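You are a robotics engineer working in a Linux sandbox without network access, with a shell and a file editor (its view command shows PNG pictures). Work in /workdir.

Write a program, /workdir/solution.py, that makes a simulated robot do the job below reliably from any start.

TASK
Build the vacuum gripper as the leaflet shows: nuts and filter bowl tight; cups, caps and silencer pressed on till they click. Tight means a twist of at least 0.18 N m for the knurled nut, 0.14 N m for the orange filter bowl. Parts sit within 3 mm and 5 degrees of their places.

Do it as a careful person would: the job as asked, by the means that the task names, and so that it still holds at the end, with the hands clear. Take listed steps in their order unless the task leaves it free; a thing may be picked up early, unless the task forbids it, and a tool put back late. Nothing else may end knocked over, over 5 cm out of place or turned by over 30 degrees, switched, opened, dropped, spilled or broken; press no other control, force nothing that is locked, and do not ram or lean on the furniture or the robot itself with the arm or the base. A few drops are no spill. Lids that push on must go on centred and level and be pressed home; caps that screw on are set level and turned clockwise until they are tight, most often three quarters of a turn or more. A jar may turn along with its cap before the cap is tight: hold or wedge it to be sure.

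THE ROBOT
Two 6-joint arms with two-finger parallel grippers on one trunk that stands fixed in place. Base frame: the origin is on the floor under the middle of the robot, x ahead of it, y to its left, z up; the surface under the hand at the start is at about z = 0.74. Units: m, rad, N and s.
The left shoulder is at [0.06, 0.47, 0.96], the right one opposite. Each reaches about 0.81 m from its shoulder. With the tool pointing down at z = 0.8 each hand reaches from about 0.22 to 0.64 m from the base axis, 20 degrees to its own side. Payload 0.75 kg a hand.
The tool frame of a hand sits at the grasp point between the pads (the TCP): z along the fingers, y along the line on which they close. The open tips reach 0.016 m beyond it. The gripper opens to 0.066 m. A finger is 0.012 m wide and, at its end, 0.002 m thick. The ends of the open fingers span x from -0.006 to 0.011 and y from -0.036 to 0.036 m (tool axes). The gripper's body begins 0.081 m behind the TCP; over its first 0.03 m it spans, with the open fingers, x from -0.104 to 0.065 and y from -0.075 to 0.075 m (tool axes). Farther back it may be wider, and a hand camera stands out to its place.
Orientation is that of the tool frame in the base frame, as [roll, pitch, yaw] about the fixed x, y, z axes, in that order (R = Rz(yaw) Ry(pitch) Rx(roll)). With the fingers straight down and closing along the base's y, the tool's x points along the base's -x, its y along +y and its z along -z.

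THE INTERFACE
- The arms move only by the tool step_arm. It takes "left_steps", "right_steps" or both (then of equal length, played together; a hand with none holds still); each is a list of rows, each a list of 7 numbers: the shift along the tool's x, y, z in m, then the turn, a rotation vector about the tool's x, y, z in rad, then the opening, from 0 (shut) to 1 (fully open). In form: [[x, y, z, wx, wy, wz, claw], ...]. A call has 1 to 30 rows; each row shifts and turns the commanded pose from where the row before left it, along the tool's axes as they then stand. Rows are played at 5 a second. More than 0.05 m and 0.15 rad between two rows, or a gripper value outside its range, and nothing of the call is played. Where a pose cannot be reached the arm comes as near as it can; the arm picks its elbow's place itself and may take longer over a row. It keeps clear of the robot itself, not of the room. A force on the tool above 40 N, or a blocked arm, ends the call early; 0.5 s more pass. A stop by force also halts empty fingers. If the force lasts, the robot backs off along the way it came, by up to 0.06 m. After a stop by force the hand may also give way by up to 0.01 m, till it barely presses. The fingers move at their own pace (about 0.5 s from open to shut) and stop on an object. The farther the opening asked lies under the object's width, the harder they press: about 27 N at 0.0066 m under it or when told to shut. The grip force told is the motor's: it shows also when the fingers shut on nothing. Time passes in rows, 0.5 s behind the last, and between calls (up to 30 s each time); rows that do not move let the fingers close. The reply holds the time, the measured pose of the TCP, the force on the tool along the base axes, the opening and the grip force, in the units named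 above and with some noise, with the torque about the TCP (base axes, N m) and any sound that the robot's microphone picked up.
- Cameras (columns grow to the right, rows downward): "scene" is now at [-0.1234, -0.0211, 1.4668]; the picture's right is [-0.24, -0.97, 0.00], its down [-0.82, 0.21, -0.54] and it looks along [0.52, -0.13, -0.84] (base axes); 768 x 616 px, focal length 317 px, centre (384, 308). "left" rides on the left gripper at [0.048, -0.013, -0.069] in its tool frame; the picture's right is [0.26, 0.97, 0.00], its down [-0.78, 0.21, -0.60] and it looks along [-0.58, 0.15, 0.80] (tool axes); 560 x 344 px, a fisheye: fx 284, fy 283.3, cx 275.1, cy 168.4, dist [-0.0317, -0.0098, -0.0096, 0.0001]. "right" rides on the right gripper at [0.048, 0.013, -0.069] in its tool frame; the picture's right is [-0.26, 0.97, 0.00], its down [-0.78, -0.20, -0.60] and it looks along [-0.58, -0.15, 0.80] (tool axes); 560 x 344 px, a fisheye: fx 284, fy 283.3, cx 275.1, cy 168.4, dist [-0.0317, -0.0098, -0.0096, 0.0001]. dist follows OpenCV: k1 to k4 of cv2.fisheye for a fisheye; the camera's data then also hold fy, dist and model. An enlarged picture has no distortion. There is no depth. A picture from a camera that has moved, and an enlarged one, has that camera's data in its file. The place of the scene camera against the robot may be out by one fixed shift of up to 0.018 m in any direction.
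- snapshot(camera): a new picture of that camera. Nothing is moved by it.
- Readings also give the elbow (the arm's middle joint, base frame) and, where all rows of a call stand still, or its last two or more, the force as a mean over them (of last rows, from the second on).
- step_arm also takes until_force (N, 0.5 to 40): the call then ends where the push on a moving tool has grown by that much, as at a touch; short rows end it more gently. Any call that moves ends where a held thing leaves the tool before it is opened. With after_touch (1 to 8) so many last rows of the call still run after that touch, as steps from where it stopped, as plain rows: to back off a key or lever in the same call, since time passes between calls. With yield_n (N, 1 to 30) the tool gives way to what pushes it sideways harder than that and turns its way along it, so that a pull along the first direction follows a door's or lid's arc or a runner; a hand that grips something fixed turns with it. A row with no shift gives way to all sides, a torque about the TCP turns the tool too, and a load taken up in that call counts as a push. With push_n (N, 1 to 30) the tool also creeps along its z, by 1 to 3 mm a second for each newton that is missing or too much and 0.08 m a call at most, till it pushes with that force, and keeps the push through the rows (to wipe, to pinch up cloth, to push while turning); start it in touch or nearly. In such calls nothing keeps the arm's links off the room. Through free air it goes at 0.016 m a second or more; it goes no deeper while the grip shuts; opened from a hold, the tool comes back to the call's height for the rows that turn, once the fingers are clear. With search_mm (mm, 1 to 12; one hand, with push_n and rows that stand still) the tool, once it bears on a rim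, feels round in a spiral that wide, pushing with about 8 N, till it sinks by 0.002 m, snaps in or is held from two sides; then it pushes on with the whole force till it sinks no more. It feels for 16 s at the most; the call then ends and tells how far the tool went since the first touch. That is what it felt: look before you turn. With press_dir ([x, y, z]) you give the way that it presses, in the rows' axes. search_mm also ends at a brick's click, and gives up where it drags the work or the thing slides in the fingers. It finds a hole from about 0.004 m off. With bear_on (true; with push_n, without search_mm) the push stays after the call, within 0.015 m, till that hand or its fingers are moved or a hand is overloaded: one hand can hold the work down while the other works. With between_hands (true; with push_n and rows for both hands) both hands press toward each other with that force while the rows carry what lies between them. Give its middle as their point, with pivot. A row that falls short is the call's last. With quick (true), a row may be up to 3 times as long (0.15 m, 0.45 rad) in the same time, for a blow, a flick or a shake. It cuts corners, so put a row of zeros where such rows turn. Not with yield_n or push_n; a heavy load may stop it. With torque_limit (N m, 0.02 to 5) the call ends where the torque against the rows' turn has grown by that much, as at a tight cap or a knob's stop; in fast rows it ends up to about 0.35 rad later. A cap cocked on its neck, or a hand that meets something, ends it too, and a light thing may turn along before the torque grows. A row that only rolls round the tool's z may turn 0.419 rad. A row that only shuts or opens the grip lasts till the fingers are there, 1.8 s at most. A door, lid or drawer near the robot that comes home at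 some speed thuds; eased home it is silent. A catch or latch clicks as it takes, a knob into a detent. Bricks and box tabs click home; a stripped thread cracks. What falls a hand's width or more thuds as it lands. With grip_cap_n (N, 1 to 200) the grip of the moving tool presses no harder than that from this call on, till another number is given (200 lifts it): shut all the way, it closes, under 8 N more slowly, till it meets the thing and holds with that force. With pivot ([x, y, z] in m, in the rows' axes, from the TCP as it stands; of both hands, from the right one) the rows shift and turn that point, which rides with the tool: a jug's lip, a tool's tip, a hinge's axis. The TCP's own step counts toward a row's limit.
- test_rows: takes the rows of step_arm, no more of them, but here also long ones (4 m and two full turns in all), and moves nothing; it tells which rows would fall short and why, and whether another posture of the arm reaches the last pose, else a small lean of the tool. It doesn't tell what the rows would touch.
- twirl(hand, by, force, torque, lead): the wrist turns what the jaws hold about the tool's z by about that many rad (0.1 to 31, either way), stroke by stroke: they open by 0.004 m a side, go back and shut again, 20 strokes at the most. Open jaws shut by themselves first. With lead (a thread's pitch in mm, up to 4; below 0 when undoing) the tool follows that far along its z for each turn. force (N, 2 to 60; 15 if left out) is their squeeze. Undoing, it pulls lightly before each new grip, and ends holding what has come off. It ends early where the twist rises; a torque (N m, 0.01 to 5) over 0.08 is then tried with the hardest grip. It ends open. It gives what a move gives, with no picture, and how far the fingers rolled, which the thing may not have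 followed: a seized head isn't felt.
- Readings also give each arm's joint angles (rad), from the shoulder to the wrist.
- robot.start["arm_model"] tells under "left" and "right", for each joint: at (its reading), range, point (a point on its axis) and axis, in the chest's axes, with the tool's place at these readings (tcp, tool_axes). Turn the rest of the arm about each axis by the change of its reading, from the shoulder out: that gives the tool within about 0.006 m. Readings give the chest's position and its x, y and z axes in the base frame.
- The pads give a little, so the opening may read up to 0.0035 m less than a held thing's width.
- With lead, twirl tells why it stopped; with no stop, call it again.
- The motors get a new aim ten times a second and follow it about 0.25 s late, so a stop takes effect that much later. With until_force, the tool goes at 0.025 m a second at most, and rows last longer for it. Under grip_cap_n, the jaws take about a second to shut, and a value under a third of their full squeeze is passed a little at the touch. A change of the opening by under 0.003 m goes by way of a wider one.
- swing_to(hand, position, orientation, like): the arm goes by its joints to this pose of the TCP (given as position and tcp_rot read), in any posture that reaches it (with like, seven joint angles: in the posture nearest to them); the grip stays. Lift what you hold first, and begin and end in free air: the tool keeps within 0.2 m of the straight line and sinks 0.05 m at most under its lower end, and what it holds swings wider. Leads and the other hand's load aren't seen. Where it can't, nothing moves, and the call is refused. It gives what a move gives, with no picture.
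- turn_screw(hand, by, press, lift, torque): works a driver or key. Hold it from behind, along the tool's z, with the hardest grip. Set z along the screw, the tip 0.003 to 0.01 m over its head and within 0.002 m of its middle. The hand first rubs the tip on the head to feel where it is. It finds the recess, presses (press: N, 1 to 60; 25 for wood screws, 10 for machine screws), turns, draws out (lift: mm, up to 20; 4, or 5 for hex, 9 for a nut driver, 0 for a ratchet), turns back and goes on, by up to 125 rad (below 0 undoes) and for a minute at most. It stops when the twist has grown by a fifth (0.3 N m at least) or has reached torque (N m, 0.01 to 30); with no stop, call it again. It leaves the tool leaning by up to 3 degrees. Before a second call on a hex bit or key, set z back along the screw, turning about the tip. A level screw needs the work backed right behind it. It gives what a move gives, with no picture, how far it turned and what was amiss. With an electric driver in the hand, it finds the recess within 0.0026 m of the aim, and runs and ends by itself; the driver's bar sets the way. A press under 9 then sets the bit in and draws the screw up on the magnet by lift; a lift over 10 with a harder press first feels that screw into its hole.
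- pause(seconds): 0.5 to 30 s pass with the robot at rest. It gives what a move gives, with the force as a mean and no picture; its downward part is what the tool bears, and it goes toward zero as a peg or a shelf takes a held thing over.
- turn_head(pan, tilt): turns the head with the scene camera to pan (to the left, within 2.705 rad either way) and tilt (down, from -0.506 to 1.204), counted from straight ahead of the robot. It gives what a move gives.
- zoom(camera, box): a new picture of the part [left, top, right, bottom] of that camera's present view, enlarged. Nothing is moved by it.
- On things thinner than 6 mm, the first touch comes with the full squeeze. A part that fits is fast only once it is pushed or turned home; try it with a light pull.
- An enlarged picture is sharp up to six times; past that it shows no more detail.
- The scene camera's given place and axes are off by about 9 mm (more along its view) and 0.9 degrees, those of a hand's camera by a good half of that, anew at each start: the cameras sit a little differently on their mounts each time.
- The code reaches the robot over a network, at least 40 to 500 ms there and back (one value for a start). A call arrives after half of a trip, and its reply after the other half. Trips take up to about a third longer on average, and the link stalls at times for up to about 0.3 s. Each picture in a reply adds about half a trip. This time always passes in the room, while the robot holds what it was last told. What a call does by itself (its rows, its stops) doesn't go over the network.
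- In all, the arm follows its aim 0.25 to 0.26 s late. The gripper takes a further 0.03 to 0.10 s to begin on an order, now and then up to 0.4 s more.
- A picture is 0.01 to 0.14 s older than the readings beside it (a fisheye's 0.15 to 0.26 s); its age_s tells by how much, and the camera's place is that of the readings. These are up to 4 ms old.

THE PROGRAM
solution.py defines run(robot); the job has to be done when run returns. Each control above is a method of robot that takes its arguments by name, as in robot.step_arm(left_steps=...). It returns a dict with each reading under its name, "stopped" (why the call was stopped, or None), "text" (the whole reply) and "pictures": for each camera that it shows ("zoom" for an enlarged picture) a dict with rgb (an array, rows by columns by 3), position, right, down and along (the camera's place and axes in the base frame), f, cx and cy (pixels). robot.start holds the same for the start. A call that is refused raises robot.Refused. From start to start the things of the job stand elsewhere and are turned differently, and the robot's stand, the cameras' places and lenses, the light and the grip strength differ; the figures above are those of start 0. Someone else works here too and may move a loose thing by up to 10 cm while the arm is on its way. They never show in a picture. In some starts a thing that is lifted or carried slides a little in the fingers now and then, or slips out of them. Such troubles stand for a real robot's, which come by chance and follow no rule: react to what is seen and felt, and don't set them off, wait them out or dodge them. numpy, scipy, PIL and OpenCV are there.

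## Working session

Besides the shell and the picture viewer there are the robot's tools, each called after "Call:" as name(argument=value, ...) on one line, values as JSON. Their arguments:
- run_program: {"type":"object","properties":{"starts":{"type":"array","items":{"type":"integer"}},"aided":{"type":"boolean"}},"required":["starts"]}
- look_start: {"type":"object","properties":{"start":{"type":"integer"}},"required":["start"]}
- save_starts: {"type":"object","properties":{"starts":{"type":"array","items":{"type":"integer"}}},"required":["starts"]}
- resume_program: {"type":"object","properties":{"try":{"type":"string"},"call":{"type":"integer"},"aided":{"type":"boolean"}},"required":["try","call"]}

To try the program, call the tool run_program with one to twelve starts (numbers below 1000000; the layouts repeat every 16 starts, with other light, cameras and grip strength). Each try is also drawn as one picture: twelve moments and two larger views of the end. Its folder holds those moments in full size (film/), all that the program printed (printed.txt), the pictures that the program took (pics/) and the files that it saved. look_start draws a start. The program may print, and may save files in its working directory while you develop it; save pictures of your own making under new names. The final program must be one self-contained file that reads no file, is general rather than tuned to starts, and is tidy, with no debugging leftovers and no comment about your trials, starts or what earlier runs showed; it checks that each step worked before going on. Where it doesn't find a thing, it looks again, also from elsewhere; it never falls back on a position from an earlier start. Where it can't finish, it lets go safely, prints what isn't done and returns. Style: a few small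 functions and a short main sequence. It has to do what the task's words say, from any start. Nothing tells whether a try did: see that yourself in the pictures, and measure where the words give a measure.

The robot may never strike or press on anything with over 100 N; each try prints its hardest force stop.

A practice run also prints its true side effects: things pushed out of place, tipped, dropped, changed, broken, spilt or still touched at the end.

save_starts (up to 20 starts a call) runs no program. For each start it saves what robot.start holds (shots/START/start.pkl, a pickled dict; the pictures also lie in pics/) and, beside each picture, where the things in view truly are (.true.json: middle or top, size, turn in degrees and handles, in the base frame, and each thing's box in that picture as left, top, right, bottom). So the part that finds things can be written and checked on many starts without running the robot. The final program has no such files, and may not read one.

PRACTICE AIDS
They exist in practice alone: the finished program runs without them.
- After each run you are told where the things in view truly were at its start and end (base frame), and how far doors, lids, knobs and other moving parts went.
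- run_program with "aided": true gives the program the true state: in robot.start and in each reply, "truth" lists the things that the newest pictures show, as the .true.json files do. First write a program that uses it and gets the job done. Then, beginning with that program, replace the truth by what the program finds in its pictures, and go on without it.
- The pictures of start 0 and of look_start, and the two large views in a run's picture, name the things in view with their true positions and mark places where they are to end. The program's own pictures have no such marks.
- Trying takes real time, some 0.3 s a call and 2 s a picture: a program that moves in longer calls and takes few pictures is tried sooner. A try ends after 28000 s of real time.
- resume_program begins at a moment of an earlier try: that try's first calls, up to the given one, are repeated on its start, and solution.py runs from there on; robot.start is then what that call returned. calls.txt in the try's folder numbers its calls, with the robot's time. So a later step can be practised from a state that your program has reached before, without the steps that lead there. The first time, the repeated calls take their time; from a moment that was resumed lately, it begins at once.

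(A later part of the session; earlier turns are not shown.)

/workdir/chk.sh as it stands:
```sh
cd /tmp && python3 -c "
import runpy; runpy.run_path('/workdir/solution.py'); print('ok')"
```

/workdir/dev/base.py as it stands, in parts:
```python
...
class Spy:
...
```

```bash
cd /workdir; cat dev/sight.py dev/bench.py dev/plan.py
```

```text
from model import *

# ---------------------------------------------------------------- fitting shapes to pictures


def fit_edges(view, edges, T, spreads, sigma, free=None):
    """Move the pose T (thing in the camera's axes) till the thing's edges lie on those of the picture.

    Gives the pose, the share of edge points that found their edge, and the pose's covariance."""
    prior, weight = T, np.linalg.inv(sigma) if np.ndim(sigma) == 2 else np.diag(1 / np.asarray(sigma, float) ** 2)
    for spread in spreads:
        P, D = edges(inv(T)[:3, 3])
        P, D = apply(T, P), D @ T[:3, :3].T
        uv, n = edge_normals(view, P, D)
        use = view.holds(uv) & (P[:, 2] > 0.01) & (True if free is None else free(P))
        if use.sum() < 15:
            return prior, 0.0, np.linalg.inv(weight)
        P, uv, n = P[use], uv[use], n[use]
        r, sure = nearest_edges(view, uv, n, spread)
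        slope = np.column_stack([((view.project(P + e) - uv) * n).sum(1) for e in 1e-5 * np.eye(3)]) / 1e-5
        J = np.hstack([slope, np.cross(P - T[:3, 3], slope)])
        x, x0 = np.zeros(6), gap(T, prior)
        for _ in range(5):
            w = sure / (1 + ((r - J @ x) / (0.7 * spread)) ** 2) ** 2 / spread ** 2 / 4
            H = J.T @ (J * w[:, None]) + weight
            x = np.linalg.solve(H, J.T @ (w * r) + weight @ x0)
        T = nudge(T, x)
    return T, np.mean((np.abs(r - J @ x) < spreads[-1]) * sure), np.linalg.inv(H)


def best_moves(view, P, D, moves, blur, count=1):
    """Of the given moves (4 x 4 each), those that best lay the edge points P on the picture's edges, each in its own way."""
    uv, n = edge_normals(view, P, D)
    use = view.holds(uv, -30)
    if not use.any():
        return moves[:1]
    uv = view.project(np.einsum("tij,pj->tpi", moves[:, :3, :3], P[use], optimize=True) + moves[:, None, :3, 3])
    across = n[use] * max(1, 0.7 * blur)
    step = np.linalg.norm(view.colours(uv + across, blur) - view.colours(uv - across, blur), axis=2)
    score, best = (np.tanh(step / 25) * view.holds(uv)).sum(1), []
    for _ in range(count):
        best.append(score.argmax())
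        score[((uv - uv[best[-1]]) ** 2).sum((1, 2)) <= use.sum() * (4 * blur) ** 2] = -1
    return moves[best]


def fit_fingers(view, width, mount):
    """The camera's true pose in the frame of the fingers, from their dark tips in its picture."""
    P, D = finger_edges(width)
    T = inv(mount)
    shifts = grid(*[steps(0.02, 0.0018)] * 3)
    _, n = edge_normals(view, apply(T, P[::3]), D[::3] @ T[:3, :3].T)
    uv = view.project(apply(T, P[::3]) + shifts[:, None])
    outside, inside = (view.colours(uv + side * 4 * n, 2.0).max(2) + 10 for side in (1, -1))
    score, fits = np.tanh(np.log(outside / inside)).mean(1), []
    for _ in range(5):
        shift = shifts[score.argmax()]
        score[np.linalg.norm(shifts - shift, axis=1) < 0.003] = -1
        fits.append(fit_edges(view, lambda eye: (P, D), nudge(T, np.r_[shift, 0, 0, 0]), [7, 5, 4, 3, 2, 1.5, 1, 1],
                              [0.005] * 3 + [0.008] * 3))
    T, share, _ = max(fits, key=lambda fit: fit[1])
    return inv(T), share


def top_view(view, eye, z, xs, ys):
    """The level plane at height z as the view shows it, over the grid xs by ys."""
    uv = view.project(apply(inv(eye), grid(xs, ys, [z])))
    return (view.colours(uv) * view.holds(uv)[:, None]).reshape(len(xs), len(ys), 3)


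def find_plate(view):
    """Roughly, the plate's pose in the scene camera's axes: a grey oblong on the blue-green mat."""
    eye, cell = view.T, 0.002
    xs, ys = np.arange(0.2, 0.8, cell), np.arange(-0.6, 0.6, cell)
    rgb = top_view(view, eye, PLATE_TOP, xs, ys)
    teal = (rgb[..., 1] + rgb[..., 2] - 2 * rgb[..., 0]) / (rgb.sum(2) + 30)
    teal = np.float32(teal > 0.6 * np.percentile(teal, 85))
    found = []
    for yaw in steps(0.6, 0.05) - np.pi / 2:
        local = np.abs(grid(steps(0.14, cell), steps(0.14, cell)) @ rot([0, 0, yaw])[:2, :2])
        out = (local - PLATE_HALF).max(1).reshape(141, 141)
        inner, ring = (out < 0) & (out > -0.02), (out > 0) & (out < 0.025)
        score = cv2.filter2D(teal, -1, ring / ring.sum() - inner / inner.sum(), borderType=cv2.BORDER_CONSTANT)
        i, j = np.unravel_index(score.argmax(), score.shape)
        found.append((score.max(), yaw, xs[i], ys[j]))
    _, yaw, x, y = max(found)
    return inv(eye) @ frame(rot([0, 0, yaw]), [x, y, PLATE_TOP])


def seek_plate(view, T, solids, turn, shift, free=None):
    """Fit the plate from a guess T that may be off by the angle `turn`, as the camera sees it, and by `shift`."""
    ray, pixel, fits = unit(T[:3, 3]), np.linalg.norm(T[:3, 3]) / view.f[0], []
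    across, axes = steps(turn, 3 / view.f[0]), along(ray, 0)[:3, :3]
    moves = frame(rot(grid(across, across, steps(max(turn, 0.03), 0.035)) @ axes.T))
    for way in (np.zeros(3), *axes.T[::-1], *-axes.T[::-1]):
        guess = shifted(T, shift * way)
        guess = frame(rot(turn_between(guess[:3, 3], ray))) @ guess
        P, D = plate_edges(inv(guess)[:3, 3], 6 * pixel, solids)
        for move in best_moves(view, apply(guess, P), D @ guess[:3, :3].T, moves, 1.5, 3):
            fits.append(fit_edges(view, lambda eye: plate_edges(eye, 3 * pixel, solids), move @ guess,
                                  [8, 8, 6, 6, 4, 4, 3, 2, 1.5, 1, 1], [0.02] * 3 + [max(0.015, turn / 2)] * 3, free))
            if fits[-1][1] > 0.65:
                return fits[-1]
    return max(fits, key=lambda fit: fit[1])


def seek_part(view, solid, T, moves, doubt, free):
    """Fit a part from a guess T that may be off by any of the moves; `doubt` is how far it may then stray."""
    pixel = np.linalg.norm(T[:3, 3]) / view.f[0]
    P, D = solid.edges(inv(T)[:3, 3], MM)
    P, D = apply(T, P), D @ T[:3, :3].T
    blur = max(1.5, round(0.4 * MM / pixel, 1))
    T = best_moves(view, P[free(P)], D[free(P)], moves, blur)[0] @ T
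    return fit_edges(view, lambda eye: solid.edges(eye, 2.5 * pixel), T, blur * np.array([2.5, 2, 1.5, 1, 0.8, 0.7]), doubt, free)
from arm import *

# ---------------------------------------------------------------- what is on the bench

TURNS = np.arange(0, 2 * np.pi, np.pi / 24)
CELL = 0.004
MAP = np.arange(0.15, 0.95, CELL), np.arange(-0.8, 0.8, CELL)
TIGHT_SPOT = 20


class Part:
    def __init__(self, kind, pose):
        self.kind, self.pose, self.fast = kind, pose, not kind.twist

    @property
    def middle(self):
        return apply(self.pose, self.kind.solid.middle)

    def post(self):
        """The upright cylinder that holds the part: x, y, radius, top."""
        solid, cos = self.kind.solid, abs(self.pose[2, 2])
        sin = np.sqrt(max(0, 1 - cos ** 2))
        return [*self.middle[:2], min(solid.reach, solid.radius + sin * solid.high / 2),
                self.middle[2] + cos * solid.high / 2 + sin * solid.radius]


def resting(kind, tilt, heading, spot):
    """The pose of a part that rests at this tilt with its middle over the spot."""
    R = about(2, heading) @ about(1, tilt)
    r, z = kind.solid.profile.T
    return frame(R, spot - R @ kind.solid.middle * [1, 1, 0] - UP * (z * np.cos(tilt) - r * np.sin(tilt)).min())


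class Bench:
    """The plate, the parts and the room between them; `eye` is the pose of the scene camera."""

    def __init__(self, robot):
        self.robot, self.arms = robot, [Arm(robot, side) for side in ("left", "right")]
        self.plate = self.eye = self.overview = self.clearance = None
        self.loose, self.fitted, self.misses = [], [], []

    def empty_seats(self, kind):
        taken = [part.pose[:3, 3] for part in self.fitted if part.kind is kind]
        return [self.plate @ frame(None, p) for p in kind.seats if all(distance(apply(self.plate, p), q) > 0.02 for q in taken)]

    def lacks(self, kind):
        return len(self.empty_seats(kind)) > sum(part.kind is kind for part in self.loose)

    def enter(self, part, clicked=False):
        """Count the part as fitted if it is down on a seat of its kind, else as loose."""
        for seat in self.empty_seats(part.kind):
            *aside, height = part.pose[:3, 3] - seat[:3, 3]
            down = clicked if part.kind.clicks else abs(height - part.kind.thread / 2) < part.kind.thread / 2 + 0.0025
            if down and np.hypot(*aside) < 0.003 + 0.005 * clicked and part.pose[2, 2] > 0.99 - 0.02 * clicked:
                part.pose = seat
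                return self.fitted.append(part)
        self.loose.append(part)

    def solids(self, but=None):
        """The shapes on the plate, each with its place in the plate's frame."""
        return FITTINGS + [(part.kind.solid, (inv(self.plate) @ part.pose)[:3, 3]) for part in self.fitted if part is not but]

    def in_sight(self, eye, free, but=None):
        """A test for points in a camera's axes: whether they are `free` and nothing on the plate hides them."""
        T, tall = inv(self.plate) @ eye, [(solid, p) for solid, p in self.solids(but) if solid.high > MM]
        return lambda P: free(P) & ~np.any([solid.hides(apply(T, P) - p, T[:3, 3] - p) for solid, p in tall], axis=0)

    def off_mat(self, P):
        return (np.abs(apply(inv(self.plate), P)[..., :2] - MAT_MIDDLE) - MAT_HALF).max(-1)

    def off_plate(self, P):
        return (np.abs(apply(inv(self.plate), P)[..., :2]) - PLATE_HALF - 0.01).max(-1)

    def floor(self, P):
        return np.where(self.off_plate(P) < 0, PLATE_TOP, np.where(self.off_mat(P) < 0.002, MAT_TOP, TABLE_TOP))

    def off_clutter(self, P):
        """How far each point is from the big things that stand behind and beside the mat."""
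        i, j = (np.clip(np.round((P[..., k] - axis[0]) / CELL).astype(int), 0, len(axis) - 1) for k, axis in enumerate(MAP))
        return self.clearance[i, j]

    def posts(self, but=None):
        """Everything that stands up, as upright cylinders: x, y, radius, top."""
        posts = [[*apply(self.plate, p)[:2], solid.radius, PLATE_TOP + solid.high] for solid, p in FITTINGS if solid.high > MM]
        posts += [[*apply(self.plate, [x, y, 0])[:2], radius, MAT_TOP + high] for x, y, radius, high in PEGS]
        return np.array(posts + [part.post() for part in self.loose + self.fitted if part is not but])

    def room(self, hands, points, margins, but=None):
        """For each pose of the hand, by how much its points keep more than their margins from everything."""
        P = points @ hands[:, :3, :3].transpose(0, 2, 1) + hands[:, None, :3, 3]
        room = np.minimum(0.02, (self.off_clutter(P) + 0.1 * (P[..., 2] - TABLE_TOP) - margins).min(1, initial=1))
        n, p = np.nonzero(P[..., 2] < 0.84)
        P, margins = P[n, p], margins[p]
        np.minimum.at(room, n, P[:, 2] - self.floor(P) - margins)
        for x, y, radius, top in self.posts(but):
            near = np.nonzero(np.abs(P[:, 1] - y) < radius + 0.03)[0]
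            beside = np.hypot(P[near, 0] - x, P[near, 1] - y) - radius - 0.002
            np.minimum.at(room, n[near], np.maximum(beside, P[near, 2] - top) - margins[near])
        return room

    def cost(self, arm, hands, width, but=None):
        """How unhandy each pose is: over TIGHT_SPOT where the arm or the hand only just manage, infinite beyond that."""
        flat = hands.reshape(-1, 4, 4)
        strain = np.maximum(arm.strain(flat), arm.strain(shifted(flat, 0.035 * UP)))
        able, cost = (strain < 1.25) & (flat[:, 2, 2] < -0.42), np.full(len(flat), np.inf)
        room = self.room(flat[able], *hand_points(width, np.sign(arm.mount[1, 3])), but)
        tight = (strain[able] > 1) | (flat[able, 2, 2] > -0.5) | (room < 0)
        cost[able] = np.where(room > -0.003, strain[able] ** 2 + 2 * np.exp(-room.clip(-1, 1) / 0.003) + TIGHT_SPOT * tight, np.inf)
        return cost.reshape(hands.shape[:-2])
from survey import *

# ---------------------------------------------------------------- choosing holds

LEANS = steps(2.4, 0.1)
JAW_ROOM = 0.014


def hold_costs(bench, arm, part, leans=LEANS, jaw_room=JAW_ROOM):
    """The hand's poses round the part, by the lean of the fingers to its axis and their turn about it, and their costs."""
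    R, width = tool_axes(TURNS, np.array(leans)[:, None]), part.kind.width + jaw_room
    hands = part.pose @ frame(R, UP * part.kind.hold - PAD * R[..., 2])
    tips = np.einsum("...ij,pj->...pi", hands[..., :3, :], grid([-0.005, 0.005], [-width / 2, width / 2], [0.0163], [1]))
    lift = np.clip((bench.floor(tips) + 0.0015 - tips[..., 2]).max(-1), 0, 0.004)
    hands[..., 2, 3] += lift
    return hands, bench.cost(arm, hands, width, part) + 2 * (1 + hands[..., 2, 2]) + 6 * hands[..., 2, 1] ** 2 + 300 * lift


def lean_costs(bench, part, jaw_room=JAW_ROOM):
    """For each arm and lean, the cost of the handiest hold on the part."""
    return np.array([hold_costs(bench, arm, part, LEANS, jaw_room)[1].min(1) for arm in bench.arms])


def best_hold(bench, arm, part, lean, near=None):
    hands, cost = hold_costs(bench, arm, part, [lean])
    if near is not None:
        cost = cost + 3 - np.einsum("...ij,ij", hands[..., :3, :3], near[:3, :3])
    if not np.isfinite(cost.min()):
        raise Trouble(f"there is no hold on the {part.kind.name}")
    return hands[0, cost.argmin()]


def free_spots(bench, kind):
    """Clear places on the mat: one handy for both arms, and one for each."""
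    places = apply(bench.plate, grid(steps(0.36, 0.01), MAT_MIDDLE[1] + steps(0.12, 0.01), [MAT_TOP - PLATE_TOP]))
    posts = bench.posts()
    clear = np.minimum((distance(places[:, None, :2], posts[:, :2]) - posts[:, 2]).min(1), bench.off_plate(places))
    crowded = 8 * np.maximum(0, 0.055 + kind.solid.radius - clear)
    left, right = (distance(places[:, :2], arm.shoulder[:2]) for arm in bench.arms)
    return [places[(crowded + off).argmin()] for off in (np.maximum(left, right), abs(left - 0.46), abs(right - 0.46))]


def next_move(bench, parts, goals):
    """Of the handiest way to bring one of the parts to one of the goals, the first move: part, arm, lean and where to."""
    kind, poses = parts[0].kind, list(goals)
    here = np.array([lean_costs(bench, part) for part in parts])
    costs = [lean_costs(bench, Part(kind, goal), 0.008) for goal in goals]
    for tilt, headings, good_enough in ((0, [], 5), (0, [0], TIGHT_SPOT), (np.pi / 2, TURNS[::4], np.inf)):
        stops = [resting(kind, tilt, heading, spot) for spot in free_spots(bench, kind) for heading in headings]
        poses, costs = poses + stops, costs + [lean_costs(bench, Part(kind, stop)) for stop in stops]
        onward = np.where(np.arange(len(poses)) < len(goals), 0, np.inf)
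        between = (np.array(costs)[:, None] + costs).min((2, 3)) + 3
        for _ in range(3):
            onward = np.minimum(onward, (between + onward).min(1))
        total = here[:, None] + costs + onward[:, None, None]
        if total.min() < good_enough:
            part, place, arm, lean = np.unravel_index(total.argmin(), total.shape)
            bench.last_cost = total.min()  # dev
            return parts[part], bench.arms[arm], LEANS[lean], poses[place]
    raise Trouble(f"neither hand can bring the {kind.name} to its place")


def hand_for(bench, arm, pose, near=None):
    """The handiest pose of the hand that puts its load at this pose, turned any way about its own axis."""
    hands = pose @ frame(about(2, np.arange(0, 2 * np.pi, 0.03))) @ inv(arm.held)
    cost = bench.cost(arm, hands, arm.load.kind.width + 0.008) + 6 * hands[:, 2, 1] ** 2
    if near is not None:
        cost += 100 * (3 - np.einsum("nij,ij->n", hands[:, :3, :3], near[:3, :3]))
    if not np.isfinite(cost.min()):
        raise Trouble(f"the {arm.load.kind.name} sits badly in the hand")
    return hands[cost.argmin()]


def turning_arc(bench, part):
    """The arm, and the poses of its hand, for the handiest clockwise stroke round a part on its thread."""
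    options = []
    for arm in bench.arms:
        hands, cost = hold_costs(bench, arm, part, steps(1.0, 0.1), 0.018)
        for length in range(4, 26, 2):
            arcs = (np.arange(len(TURNS))[:, None] - np.arange(length)) % len(TURNS)
            total = cost[:, arcs].mean(2) + 16 / length
            lean, start = np.unravel_index(total.argmin(), total.shape)
            options.append((total.min(), arm, hands[lean, arcs[start]]))
    total, arm, arc = min(options, key=lambda option: option[0])
    if not np.isfinite(total):
        raise Trouble(f"neither hand can turn the {part.kind.name}")
    return arm, arc


def viewpoint(bench, arm, p, turn, tilt, roll, away):
    """A pose of the hand, as near these angles as is handy, from which its camera sees p just beyond the fingertips."""
    angles = grid(turn + steps(0.4, 0.2), tilt + steps(0.4, 0.1), [roll])
    R = tool_axes(np.arctan2(*(p - arm.shoulder)[1::-1]) + angles[:, 0], angles[:, 1], roll)
    hands = frame(R, p - R @ apply(arm.mount, away * unit([0, -0.24, 1])))
    cost = bench.cost(arm, shifted(hands, -0.03 * UP), WIDE_OPEN) + 10 * ((angles - [turn, tilt, roll]) ** 2).sum(1)
    return hands[cost.argmin()] if cost.min() < TIGHT_SPOT else None
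```

```bash
cd /workdir; cat dev/survey.py dev/ov.py dev/du.py; cat > solution.py <<'E'
import sys
sys.path.insert(0, '/workdir/dev')
import base, job
def run(robot):
    job.run(base.Spy(robot))
E
sh chk.sh
```

```text
from bench import *

# ---------------------------------------------------------------- finding the parts


def ahead(P):
    return P[:, 2] > 0


def mosaic(robot, overview, corners, scale=5):
    """The scene camera's view of these points, pieced together from enlarged pictures."""
    size = np.array(overview.rgb.shape[1::-1])
    uv = np.clip(overview.project(corners), 0, size - 1)
    low, high, tile = uv.min(0), uv.max(0), size / scale
    view = copy.copy(overview)
    view.f, view.c, view.smooth = scale * overview.f, scale * (overview.c - low), {}
    view.rgb = np.zeros((*(scale * (high - low))[::-1].astype(int), 3), np.float32)
    for corner in grid(*(np.linspace(a, max(a, b - t), int((b - a) / (t - 2)) + 1) for a, b, t in zip(low, high, tile))):
        part = View(robot.zoom(camera="scene", box=np.r_[corner, corner + tile].tolist())["pictures"]["zoom"])
        samples = grid(*(np.arange(4, n - 4, 8.0) for n in size))
        gain = overview.colours(overview.project(part.rays(samples))).mean(0) / part.colours(samples).mean(0)
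        k = view.f / part.f
        cv2.warpAffine(np.float32(part.rgb * gain), np.column_stack([np.diag(k), view.c - k * part.c]), view.rgb.shape[1::-1],
                       view.rgb, borderMode=cv2.BORDER_TRANSPARENT)
    return view


def hues(rgb):
    r, g, b = np.moveaxis(np.log(rgb + 4.0), -1, 0)
    return np.stack([r - g, b - g, g - np.log(MAT_COLOUR[1] + 4)], -1)


def map_clutter(bench):
    """For each cell of the table, how far it is from anything big that stands behind or beside the mat."""
    cells = grid(*MAP, [0]).reshape(len(MAP[0]), -1, 3)
    seen, off_mat = hues(top_view(bench.overview, bench.eye, TABLE_TOP, *MAP)), bench.off_mat(cells)
    table = np.median(seen[(off_mat > 0.015) & (off_mat < 0.04)], axis=0)
    other = np.linalg.norm((seen - table) / [0.08, 0.08, 0.22], axis=2) > 1
    big = np.uint8(other & (off_mat > 0.015) & (cells[..., 0] > bench.plate[0, 3] - 0.18))
    for operation, size in ((cv2.MORPH_CLOSE, 3), (cv2.MORPH_CLOSE, 11), (cv2.MORPH_OPEN, 17)):
        big = cv2.morphologyEx(big, operation, np.ones((size, size)))
    return cv2.distanceTransform(1 - big, cv2.DIST_L2, 5) * CELL


def oddness(bench, part):
    """How unusual it is for a loose part to lie like this: tipped over, off the mat, or not on what is under it."""
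    cos, floor = part.pose[2, 2], bench.floor(part.middle)
    lowest = part.pose[2, 3] + (part.kind.solid.profile @ [-np.sqrt(max(0, 1 - cos ** 2)), cos]).min()
    propped = 0.3 < abs(cos) < 0.995 and floor != TABLE_TOP and part.kind is not CUP
    return (0.08 * sum([cos < 0.995, cos < -0.3, propped]) + 0.15 * sum([floor == PLATE_TOP, abs(lowest - floor) > 0.004])
            + 0.03 * (floor == TABLE_TOP) + 8 * max(0, bench.off_mat(part.middle)) ** 2)


def fit_part(view, eye, kind, pose, span, free):
    """The part as it fits the picture best, sought up to `span` aside of this pose, and the share of its edges found."""
    to_eye = inv(eye)
    offsets = steps(span, max(0.0006, span / 12, 1.5 * distance(pose[:3, 3], eye[:3, 3]) / view.f[0]))
    moves = frame(np.tile(np.eye(3), (len(offsets) ** 2, 1, 1)), grid(offsets, offsets, [0]) @ to_eye[:3, :3].T)
    doubt = doubt_in(to_eye[:3, :3], [0.003, 0.003, 0.0015], [0.01 if abs(pose[2, 2]) > 0.995 else 0.12] * 3)
    seen, share, _ = seek_part(view, kind.solid, to_eye @ pose, moves, doubt, free)
    pose = eye @ seen
    if kind.either_way and pose[:3, 2] @ [0.3, 0, 1] < 0:
        pose = pose @ frame(about(0, np.pi), 2 * kind.solid.middle)
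    return Part(kind, pose), share


def fit_on_seat(view, eye, kind, seat, free):
    """The part as it fits the picture best at any height over the seat, and the share of its edges found."""
    to_eye = inv(eye)
    moves = frame(np.tile(np.eye(3), (9, 1, 1)), np.outer(steps(0.002, 0.0005), to_eye[:3, 2]))
    doubt = doubt_in(to_eye[:3, :3], [0.0004, 0.0004, 0.0015], [0.01] * 3)
    fits = [seek_part(view, kind.solid, to_eye @ shifted(seat, height * UP), moves, doubt, free)
            for height in np.arange(0, kind.rim + 0.002, 0.004)]
    seen, share, _ = max(fits, key=lambda fit: fit[1])
    return Part(kind, eye @ seen), share


def ways_to_lie(bench, kind, start, ray, tilts):
    """The poses in which a part that is seen from `start` along the ray may rest on the plate, the mat or the table."""
    poses = []
    for floor, tilt in grid([PLATE_TOP, MAT_TOP, TABLE_TOP], [tilt for tilt in tilts if tilt < 2 or not kind.either_way]):
        spot = start + ray * (Part(kind, resting(kind, tilt, 0, floor * UP)).middle[2] - start[2]) / ray[2]
        if floor in bench.floor(spot + grid([-0.008, 0.008], [-0.008, 0.008], [0])):
            poses += [resting(kind, tilt, heading, np.r_[spot[:2], floor]) for heading in (TURNS[::3] if tilt % np.pi else [0])]
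    return poses


def make_out(bench, view, eye, kind, ray, span, sure, free, guesses=()):
    """The part on this ray and the share of its edges found; short of the share `sure`, tilted poses are tried too."""
    def merit(fit):
        edges = kind.solid.edges((inv(fit[0].pose) @ eye)[:3, 3], MM)[0]
        return np.sqrt(len(edges)) * (fit[1] - 0.2 - oddness(bench, fit[0]))

    fits = [fit_part(view, eye, kind, pose, span, free) for pose in guesses]
    for tilts in ([0, np.pi], [0.38, 0.84, 1.48, 2.5]):
        fits += [fit_part(view, eye, kind, pose, span, free) for pose in ways_to_lie(bench, kind, eye[:3, 3], ray, tilts)]
        part, share = max(fits, key=merit, default=(None, 0.0))
        if share > sure:
            break
    return part, share


def covered(view, P):
    """The pixels within the outline of these points."""
    return cv2.fillConvexPoly(np.zeros(view.rgb.shape[:2], np.uint8), cv2.convexHull(np.int32(view.project(P))), 1) > 0


def standing_out(bench, view, eye, free, scale):
    """The picture's hues, and how much each pixel differs from the ground about it and is none of the bench's own."""
    to_eye = inv(eye) @ bench.plate
    mat = apply(to_eye, grid(steps(0.36, 0.02), MAT_MIDDLE[1] + steps(0.12, 0.02), [MAT_TOP - PLATE_TOP]))
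    mat = view.project(mat[view.holds(view.project(mat)) & free(mat)])
    rgb = cv2.GaussianBlur(view.rgb, (0, 0), 1) * np.float32(MAT_COLOUR / np.median(view.colours(mat), axis=0))
    ground = cv2.medianBlur(np.uint8(np.clip(rgb / 2, 0, 255)), 2 * int(0.04 * scale) + 1) * 2.0
    seen = hues(rgb)
    odd = np.clip(np.linalg.norm((seen - hues(ground)) / [0.1, 0.1, 0.12], axis=2) - 0.6, 0, 1)
    posts = [(solid.radius, p, solid.high) for solid, p in bench.solids()]
    posts += [(radius, [x, y, MAT_TOP - PLATE_TOP], high) for x, y, radius, high in PEGS]
    for corners in [np.vstack([p + about(2, TURNS) @ [r, 0, z] for z in (0, high)]) for r, p, high in posts]:
        odd[covered(view, apply(to_eye, corners))] = 0
    odd[covered(view, apply(to_eye, LABEL)) & (np.abs(seen[..., :2]).max(2) < 0.11)] = 0
    return seen, odd


def spots(kind, seen, odd, scale):
    """The middles of the patches that are like this kind in colour and size, the clearest first, and how clear each is."""
    beyond = np.maximum(kind.colour[:, 0] - seen, seen - kind.colour[:, 1]) / [0.08, 0.08, 0.15]
    like = cv2.resize(np.float32(odd * np.clip(1 - beyond.max(2), 0, 1)), None, fx=0.5, fy=0.5, interpolation=cv2.INTER_AREA)
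    size = 0.2 * kind.solid.reach * scale
    peaks = cv2.GaussianBlur(like, (0, 0), size) - 1.5 * cv2.GaussianBlur(like, (0, 0), 3 * size)
    v, u = np.nonzero((peaks == cv2.dilate(peaks, np.ones((4 * int(size) + 1,) * 2))) & (peaks > 0.1))
    return sorted(zip(peaks[v, u], 2 * np.column_stack([u, v]) + 0.5), key=lambda spot: -spot[0])


def candidates(bench, view, eye, kind, patches, free):
    """Possible parts of this kind, each with its merit: on a seat that should be empty, or lying about."""
    found, seats = [], bench.empty_seats(kind)
    for seat in seats:
        column = view.project(apply(inv(eye) @ seat, kind.solid.middle + np.outer(np.linspace(0, kind.rim, 9), UP)))
        if any(distance(column, uv).min() < 15 for _, uv in patches):
            part, share = fit_on_seat(view, eye, kind, seat, bench.in_sight(eye, free))
            found.append((1.5 * share, part))
    for contrast, uv in patches[:len(seats) + 8]:
        if sum(merit > 1.15 for merit, _ in found) >= len(seats):
            break
        ray = eye[:3, :3] @ view.rays(uv)
        if free(view.rays(uv)[None] * 0.3)[0] and bench.off_clutter(eye[:3, 3] + ray * (0.755 - eye[2, 3]) / ray[2]) > 0:
            part, share = make_out(bench, view, eye, kind, ray, 0.5 * kind.solid.reach, 0.68, free)
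            if share:
                missed = sum(distance(part.middle, miss) < 0.015 for miss in bench.misses)
                found.append((contrast + share - oddness(bench, part) - 0.2 * missed, part))
                part.dbg = (round(float(contrast), 2), round(float(share), 2))  # dev
    return found


def find_parts(bench, view, eye, free):
    """Enter the parts that are still lacking and that the picture shows."""
    scale = view.f[0] * -eye[2, 2] / (eye[2, 3] - MAT_TOP)
    seen, odd = standing_out(bench, view, eye, free, scale)
    found = [one for kind in filter(bench.lacks, KINDS) for one in candidates(bench, view, eye, kind, spots(kind, seen, odd, scale), free)]
    bench.dbg = found  # dev
    for merit, part in sorted(found, key=lambda one: -one[0]):
        apart = (distance(part.middle, other.middle) > 0.7 * (part.kind.solid.reach + other.kind.solid.reach) for other in bench.loose)
        if merit > 0.7 and bench.lacks(part.kind) and all(apart):
            bench.enter(part)
import sys; sys.path.insert(0,'/workdir/dev')
from du import *
r=glob.glob('/workdir/runs/'+sys.argv[1])[0]; ims=[]
for n in sys.argv[2:]:
    f=glob.glob(f'{r}/ov/{n.zfill(4) if n.isdigit() else n}*')[0]; im=cv2.imread(f)[...,::-1]
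    if 'load' in f: im=im[40:400,380:740]
    im=cv2.resize(im,(int(im.shape[1]*360/im.shape[0]),360),interpolation=cv2.INTER_AREA).copy(); cv2.putText(im,f.split('/')[-1][:-4],(4,14),0,0.5,(255,0,0),1); ims.append(im)
save('/tmp/a.png',montage(ims,4 if len(ims)>6 else 3))
import sys,json,glob,pickle,cv2,numpy as np
sys.path.insert(0,'/workdir/dev')
np.set_printoptions(precision=2,suppress=True,linewidth=170)
def loadpic(base):
    d=json.load(open(base+'.json')); d['rgb']=cv2.imread(base+'.png')[...,::-1].copy(); return d
def save(name,rgb): cv2.imwrite(name,np.clip(rgb,0,255).astype(np.uint8)[...,::-1])
def montage(ims,cols,h=None):
    h=h or max(i.shape[0] for i in ims)
    ims=[cv2.resize(np.clip(i,0,255).astype(np.uint8),(int(i.shape[1]*h/i.shape[0]),h),interpolation=cv2.INTER_AREA if h<i.shape[0] else cv2.INTER_CUBIC) for i in ims]
    rows=[np.hstack(ims[i:i+cols]) for i in range(0,len(ims),cols)]
    w=max(r.shape[1] for r in rows)
    return np.vstack([np.pad(r,((0,0),(0,w-r.shape[1]),(0,0))) for r in rows])
def dots(rgb,uv,col=(255,0,255),s=1,r=0):
    im=cv2.resize(np.clip(rgb,0,255).astype(np.uint8),None,fx=s,fy=s,interpolation=cv2.INTER_CUBIC) if s!=1 else np.clip(rgb,0,255).astype(np.uint8).copy()
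    for p in np.asarray(uv).reshape(-1,2):
        if np.all(np.abs(p)<5000): cv2.circle(im,tuple(int(round(x)) for x in ((p+0.5)*s-0.5)),r,col,-1)
    return im
def lastrun(k=1): return sorted(glob.glob('/workdir/runs/*'))[-k]
ok
```

Call:
run_program(starts=[0,3,4,5], aided=true)

```text
start 0: the program ran to its end; ended at 318 s after 160 calls; force stops 0; side effects: none; picture: runs/022_start0/film.png
truly, at the start (base frame, m): blue spacer middle [0.397, -0.184, 0.756], turned -95.0 degrees; blue spacer middle [0.534, 0.103, 0.756], turned 100.0 degrees; blue spacer middle [0.348, -0.136, 0.756], turned -96.0 degrees; blue spacer middle [0.462, 0.113, 0.756], turned 91.0 degrees; filter cartridge middle [0.435, 0.196, 0.761], turned 49.0 degrees; knurled nut middle [0.644, -0.121, 0.754], turned 6.0 degrees; suction cup middle [0.518, -0.355, 0.761], turned -37.0 degrees; knurled nut middle [0.635, -0.171, 0.754], turned -111.0 degrees; suction cup middle [0.387, -0.438, 0.761], turned 79.0 degrees; knurled nut middle [0.493, 0.214, 0.754], turned -129.0 degrees; suction cup middle [0.426, -0.091, 0.761], turned 129.0 degrees; knurled nut middle [0.371, -0.002, 0.754], turned -64.0 degrees; suction cup middle [0.674, -0.411, 0.753], turned 8.0 degrees; red blanking cap middle [0.448, -0.3, 0.756], turned 100.0 degrees; red blanking cap middle [0.399, -0.243, 0.756], turned 146.0 degrees; orange filter bowl middle [0.574, 0.178, 0.764], turned -97.0 degrees
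truly, at the end (base frame, m): blue spacer middle [0.397, -0.184, 0.756], turned -95.0 degrees; blue spacer middle [0.534, 0.103, 0.756], turned 100.0 degrees; blue spacer middle [0.348, -0.136, 0.756], turned -96.0 degrees; blue spacer middle [0.462, 0.113, 0.756], turned 90.0 degrees; filter cartridge middle [0.435, 0.196, 0.761], turned 49.0 degrees; knurled nut middle [0.621, -0.14, 0.754], turned 6.0 degrees; suction cup middle [0.518, -0.355, 0.761], turned -37.0 degrees; knurled nut middle [0.369, 0.081, 0.754], turned -97.0 degrees; suction cup middle [0.387, -0.438, 0.761], turned 79.0 degrees; knurled nut middle [0.493, 0.214, 0.754], turned -130.0 degrees; suction cup middle [0.426, -0.091, 0.761], turned 129.0 degrees; knurled nut middle [0.371, -0.002, 0.754], turned -64.0 degrees; suction cup middle [0.674, -0.411, 0.753], turned 8.0 degrees; red blanking cap middle [0.448, -0.3, 0.756], turned 100.0 degrees; red blanking cap middle [0.399, -0.243, 0.756], turned 146.0 degrees; orange filter bowl middle [0.574, 0.178, 0.764], turned -97.0 degrees
Looking again, because the fingers missed the nut.
Looking again, because neither hand can bring the nut to its place.
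Looking again, because neither hand can bring the nut to its place.
Looking again, because neither hand can bring the nut to its place.
Looking again, because neither hand can bring the nut to its place.
Looking again, because neither hand can bring the nut to its place.
Looking again, because neither hand can bring the nut to its place.
Looking again, because neither hand can bring the nut to its place.
Not done: filter cartridge not fitted, filter bowl not fitted, spacer not fitted, spacer not fitted, spacer not fitted, spacer not fitted, nut not fitted, nut not fitted, nut not fitted, nut not fitted, cap not fitted, cap not fitted, silencer not fitted, cup not fitted, cup not fitted, cup not fitted, cup not fitted.

start 3: the program ran to its end; ended at 970 s after 476 calls; force stops 7, the hardest at 40 N; side effects: none; picture: runs/022_start3/film.png
truly, at the start (base frame, m): blue spacer middle [0.571, 0.33, 0.756], turned -23.0 degrees; blue spacer middle [0.594, -0.112, 0.756], turned -11.0 degrees; blue spacer middle [0.329, 0.196, 0.756], turned 8.0 degrees; blue spacer middle [0.33, 0.065, 0.756], turned -48.0 degrees; filter cartridge middle [0.504, 0.342, 0.761], turned 41.0 degrees; knurled nut middle [0.553, 0.243, 0.754], turned 34.0 degrees; suction cup middle [0.378, -0.1, 0.761], turned -156.0 degrees; knurled nut middle [0.392, 0.081, 0.754], turned 55.0 degrees; suction cup middle [0.462, -0.263, 0.761], turned 62.0 degrees; knurled nut middle [0.563, 0.114, 0.754], turned -150.0 degrees; suction cup middle [0.453, -0.327, 0.761], turned 1.0 degrees; knurled nut middle [0.332, 0.341, 0.754], turned 66.0 degrees; suction cup middle [0.312, -0.167, 0.761], turned 147.0 degrees; red blanking cap middle [0.597, -0.044, 0.756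], turned -106.0 degrees; red blanking cap middle [0.497, -0.363, 0.756], turned -8.0 degrees; orange filter bowl middle [0.349, 0.279, 0.764], turned -134.0 degrees
truly, at the end (base frame, m): blue spacer middle [0.57, 0.329, 0.756], turned -23.0 degrees; blue spacer middle [0.317, -0.008, 0.756], turned 55.0 degrees; blue spacer middle [0.328, 0.195, 0.756], turned 8.0 degrees; blue spacer middle [0.329, 0.064, 0.756], turned -48.0 degrees; knurled nut middle [0.552, 0.242, 0.754], turned 34.0 degrees; suction cup middle [0.377, -0.101, 0.761], turned -156.0 degrees; knurled nut middle [0.391, 0.08, 0.754], turned 55.0 degrees; suction cup middle [0.461, -0.264, 0.761], turned 61.0 degrees; knurled nut middle [0.562, 0.113, 0.754], turned -150.0 degrees; suction cup middle [0.452, -0.328, 0.761], turned 1.0 degrees; knurled nut middle [0.331, 0.34, 0.754], turned 65.0 degrees; suction cup middle [0.311, -0.168, 0.761], turned 147.0 degrees; red blanking cap middle [0.596, -0.045, 0.756], turned -106.0 degrees; red blanking cap middle [0.496, -0.364, 0.756], turned -8.0 degrees; orange filter bowl middle [0.483, 0.006, 0.783], turned -52.0 degrees; bronze silencer middle [0.502, -0.33, 0.766], turned -28.0 degrees
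Looking again, because stopped in row 9 (right hand): the force on the tool passed its limit at 40 N (the readings are from after the stop); the commanded pose is now the measured one.
Looking again, because stopped in row 9 (right hand): the force on the tool passed its limit at 40 N (the readings are from after the stop); the commanded pose is now the measured one.
Looking again, because stopped in row 9 (right hand): the force on the tool passed its limit at 40 N (the readings are from after the stop); the commanded pose is now the measured one.
Looking again, because stopped in row 8 (right hand): the force on the tool passed its limit at 40 N (the readings are from after the stop); the commanded pose is now the measured one.
Looking again, because stopped in row 10 (right hand): the force on the tool passed its limit at 40 N (the readings are from after the stop); the commanded pose is now the measured one.
Looking again, because stopped in row 9 (right hand): the held thing left the tool; the commanded pose is now the measured one.
Looking again, because stopped in row 8 (right hand): the force on the tool passed its limit at 40 N (the readings are from after the stop); the commanded pose is now the measured one.
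Looking again, because stopped in row 8 (right hand): the force on the tool passed its limit at 40 N (the readings are from after the stop); the commanded pose is now the measured one.
Not done: spacer not fitted, spacer not fitted, spacer not fitted, spacer not fitted, nut not fitted, nut not fitted, nut not fitted, nut not fitted, cap not fitted, cap not fitted, silencer not fitted, cup not fitted, cup not fitted, cup not fitted, cup not fitted, filter bowl not tight.

start 4: the program ran to its end; ended at 847 s after 387 calls; force stops 4, the hardest at 49 N; side effects: none; picture: runs/022_start4/film.png
truly, at the start (base frame, m): blue spacer middle [0.598, 0.165, 0.756], turned -101.0 degrees; blue spacer middle [0.398, 0.206, 0.756], turned 87.0 degrees; blue spacer middle [0.374, -0.135, 0.756], turned -90.0 degrees; blue spacer middle [0.353, -0.305, 0.756], turned 58.0 degrees; filter cartridge middle [0.584, 0.129, 0.761], turned 115.0 degrees; knurled nut middle [0.333, -0.208, 0.754], turned -128.0 degrees; suction cup middle [0.528, -0.338, 0.761], turned 111.0 degrees; knurled nut middle [0.343, 0.035, 0.754], turned 178.0 degrees; suction cup middle [0.598, -0.427, 0.761], turned -111.0 degrees; knurled nut middle [0.342, 0.182, 0.754], turned -141.0 degrees; suction cup middle [0.414, -0.5, 0.761], turned -10.0 degrees; knurled nut middle [0.515, 0.174, 0.754], turned 140.0 degrees; suction cup middle [0.402, -0.409, 0.761], turned -101.0 degrees; red blanking cap middle [0.456, -0.443, 0.756], turned 161.0 degrees; red blanking cap middle [0.572, -0.169, 0.756], turned -151.0 degrees; orange filter bowl middle [0.325, -0.101, 0.764], turned -15.0 degrees
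truly, at the end (base frame, m): blue spacer middle [0.6, 0.167, 0.756], turned -101.0 degrees; blue spacer middle [0.399, 0.207, 0.756], turned 87.0 degrees; blue spacer middle [0.375, -0.134, 0.756], turned -90.0 degrees; blue spacer middle [0.354, -0.304, 0.756], turned 58.0 degrees; knurled nut middle [0.334, -0.207, 0.754], turned -128.0 degrees; suction cup middle [0.53, -0.336, 0.761], turned 111.0 degrees; knurled nut middle [0.344, 0.036, 0.754], turned 178.0 degrees; suction cup middle [0.6, -0.425, 0.761], turned -111.0 degrees; knurled nut middle [0.343, 0.183, 0.754], turned -141.0 degrees; suction cup middle [0.416, -0.498, 0.761], turned -10.0 degrees; knurled nut middle [0.517, 0.175, 0.754], turned 140.0 degrees; suction cup middle [0.404, -0.407, 0.761], turned -101.0 degrees; red blanking cap middle [0.457, -0.442, 0.756], turned 161.0 degrees; red blanking cap middle [0.574, -0.168, 0.756], turned -152.0 degrees; orange filter bowl middle [0.487, -0.14, 0.783], turned -95.0 degrees; bronze silencer middle [0.528, -0.479, 0.766], turned 111.0 degrees
Looking again, because stopped in row 14 (right hand): the force on the tool passed its limit at 40 N (the readings are from after the stop); the commanded pose is now the measured one.
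Looking again, because stopped in row 16 (right hand): the force on the tool passed its limit at 40 N (the readings are from after the stop); the commanded pose is now the measured one.
Looking again, because stopped in row 16 (right hand): the force on the tool passed its limit at 49 N (the readings are from after the stop); the commanded pose is now the measured one.
Looking again, because stopped in row 16 (right hand): the force on the tool passed its limit at 48 N (the readings are from after the stop); the commanded pose is now the measured one.
Looking again, because no filter bowl is to be seen.
Looking again, because neither hand can bring the filter cartridge to its place.
Looking again, because neither hand can bring the filter cartridge to its place.
Looking again, because neither hand can bring the filter cartridge to its place.
Not done: filter cartridge not fitted, filter bowl not fitted, spacer not fitted, spacer not fitted, spacer not fitted, spacer not fitted, nut not fitted, nut not fitted, nut not fitted, nut not fitted, cap not fitted, cap not fitted, silencer not fitted, cup not fitted, cup not fitted, cup not fitted, cup not fitted.

start 5: the program ran to its end; ended at 1248 s after 570 calls; force stops 2, the hardest at 48 N; side effects: none; picture: runs/022_start5/film.png
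truly, at the start (base frame, m): blue spacer middle [0.501, 0.278, 0.756], turned -105.0 degrees; blue spacer middle [0.454, 0.011, 0.756], turned -175.0 degrees; blue spacer middle [0.387, 0.263, 0.756], turned -84.0 degrees; blue spacer middle [0.611, 0.164, 0.748], turned -49.0 degrees; filter cartridge middle [0.446, 0.264, 0.761], turned -82.0 degrees; knurled nut middle [0.579, 0.11, 0.754], turned 75.0 degrees; suction cup middle [0.523, -0.307, 0.761], turned -112.0 degrees; knurled nut middle [0.479, 0.131, 0.754], turned 158.0 degrees; suction cup middle [0.43, -0.466, 0.761], turned -127.0 degrees; knurled nut middle [0.293, 0.101, 0.754], turned -175.0 degrees; suction cup middle [0.346, -0.046, 0.761], turned 153.0 degrees; knurled nut middle [0.594, -0.064, 0.754], turned 142.0 degrees; suction cup middle [0.69, -0.409, 0.753], turned 71.0 degrees; red blanking cap middle [0.419, -0.382, 0.756], turned -159.0 degrees; red blanking cap middle [0.353, -0.137, 0.756], turned -81.0 degrees; orange filter bowl middle [0.4, 0.158, 0.764], turned -38.0 degrees
truly, at the end (base frame, m): blue spacer middle [0.454, -0.041, 0.774], turned -67.0 degrees; blue spacer middle [0.531, -0.19, 0.774], turned 96.0 degrees; blue spacer middle [0.455, -0.191, 0.774], turned -172.0 degrees; blue spacer middle [0.53, -0.04, 0.774], turned -117.0 degrees; knurled nut middle [0.584, 0.115, 0.754], turned 75.0 degrees; suction cup middle [0.532, -0.303, 0.761], turned -112.0 degrees; knurled nut middle [0.484, 0.135, 0.754], turned 159.0 degrees; suction cup middle [0.44, -0.463, 0.761], turned -127.0 degrees; knurled nut middle [0.531, -0.19, 0.788], turned 175.0 degrees; suction cup middle [0.352, -0.044, 0.761], turned 154.0 degrees; knurled nut middle [0.6, -0.059,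 0.754], turned 142.0 degrees; suction cup middle [0.69, -0.409, 0.753], turned 71.0 degrees; red blanking cap middle [0.428, -0.379, 0.756], turned -158.0 degrees; red blanking cap middle [0.36, -0.135, 0.756], turned -80.0 degrees; orange filter bowl middle [0.492, -0.088, 0.785], turned 8.0 degrees; bronze silencer middle [0.584, -0.185, 0.766], turned 106.0 degrees
Looking again, because the filter bowl has not come tight.
/workdir/dev/job.py:160: RuntimeWarning: invalid value encountered in arccos
  log(bench.robot.n, round(bench.robot.clock), 'screw', kind.name, arm.side, len(arc), 'lean', np.arccos(-arc[0][2, 2]).round(2))  # dev
Looking again, because stopped in row 20 (right hand): the force on the tool passed its limit at 48 N (the readings are from after the stop); the commanded pose is now the measured one.
Looking again, because stopped in row 18 (right hand): the force on the tool passed its limit at 42 N (the readings are from after the stop); the commanded pose is now the measured one.
Looking again, because neither hand can bring the nut to its place.
Looking again, because neither hand can bring the nut to its place.
Looking again, because neither hand can bring the nut to its place.
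Looking again, because neither hand can bring the nut to its place.
Looking again, because neither hand can bring the nut to its place.
Looking again, because neither hand can bring the nut to its place.
Not done: filter cartridge not fitted, filter bowl not fitted, nut not fitted, nut not fitted, nut not fitted, nut not fitted, cap not fitted, cap not fitted, silencer not fitted, cup not fitted, cup not fitted, cup not fitted, cup not fitted.
```

```bash
cd /workdir; cut -c1-420 runs/022_start0/log.txt | head -70
```

```text
fingers 1.0 [ 48.84 -12.81 -70.45]
fingers 0.98781323 [ 53.86  17.47 -76.34]
plate 0.87023884 [ 0.54 -0.15  0.79]
  plate view 0.78 [ 3.88 19.89  5.08] [ 5.49 -0.05 -3.08]
  plate view 0.8 [-0.37 -0.4  -0.82] [ 0.07 -0.14  0.01]
  plate view 0.79 [ 0.56 -0.35 -0.13] [-0.1   0.5   0.08]
  plate view 0.81 [-0.59  0.41  0.05] [0.07 0.07 0.05]
  plate view 0.83 [ 0.15 -0.68 -0.05] [0.13 0.09 0.07]
  plate view 0.79 [0.08 0.28 0.06] [ 0.01  0.09 -0.09]
cal 6 [  2.1    6.53   1.16   3.49   2.7   -8.06  -1.49  -0.89  -3.21  74.24 -48.15  11.66   3.75   0.09  -0.46  -3.15  -1.46   0.82]
  plate view 0.57 [ 6.61 15.73  0.23] [0.37 2.09 0.62]
  plate view 0.65 [-2.4  -0.26 -2.88] [ 0.16 -0.76 -0.16]
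  plate view 0.64 [-1.36  0.9  -1.29] [-0.03 -0.78  0.23]
  plate view 0.67 [-0.47  0.21  0.09] [-0.05 -0.16 -0.1 ]
  plate view 0.67 [-0.02  0.24 -0.55] [-0.32 -0.14  0.06]
  plate view 0.63 [ 0.14 -0.05 -0.37] [-0.02 -0.2  -0.1 ]
cal 6 [  6.79  20.6    1.16   0.52  -0.31   9.95   5.45   2.35  -2.14 -18.03  11.98  10.73   3.97  -0.21  -1.34  -0.93  -1.02   0.74]
stock 0 17 []
62 134 nut right -0.5 final [ 0.92 99.63] [-250.  -167.5] 3.6
  part view 0.77 [ 0.57  0.72 -0.01] [ 0. -0.  1.] [-0. -0.  1.] | true foot [  1.06 100.22 -18.  ] err [-0.86 -0.02  0.11] tilt 0 yaw -111.0
  straddle (-0.2 0.9 4.8) (-0.0 0.1 4.7) (1.1 0.4 -7.3 7.3 2) (0.6 0.8 -2.2 0.3 3) (0.7 0.8 0.1 -1.9 4)
  width 0.026 held [-0.55  0.18 11.51]
  load view [0.97 0.93 0.83] [ 0.52 -0.16  0.01] [-0.   -0.01 -0.  ]
  moved 0.0
  set down (0.6 0.3 0.7) (0.4 -0.4 -10.2 10.3 4) (0.4 0.1 -4.9 6.3 3) (-0.7 0.2 -1.9 2.3 3) (-1.3 -0.7 -1.8 0.4 7) (-1.3 -0.7 -1.9 -1.4 8) (-1.4 -0.8 -1.9 -3.3 6)
89 188 nut right -0.5 final [-49.09 108.64] [-200.   -87.5] 24.8
  part view 0.78 [ 0.19  0.76 -0.17] [ 0. -0.  1.] [-0. -0.  1.] | true foot [-48.94 109.2  -18.  ] err [-0.91 -0.36 -0.07] tilt 0 yaw 6.0
  straddle (0.4 0.1 2.1) (-0.1 -0.3 -9.8 9.9 4) (-0.6 -0.2 -4.4 2.9 4) (-0.0 0.7 -0.0 -1.6 4)
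  width 0.0 held [-0.89 -1.85 12.07]
TROUBLE 100 the fingers missed the nut 
stock 0 17 []
TROUBLE 110 neither hand can bring the nut to its place 
stock 0 17 []
TROUBLE 118 neither hand can bring the nut to its place 
stock 0 17 []
TROUBLE 126 neither hand can bring the nut to its place 
stock 0 17 []
TROUBLE 134 neither hand can bring the nut to its place 
stock 0 17 []
TROUBLE 142 neither hand can bring the nut to its place 
stock 0 17 []
TROUBLE 150 neither hand can bring the nut to its place 
stock 0 17 []
TROUBLE 158 neither hand can bring the nut to its place 
```

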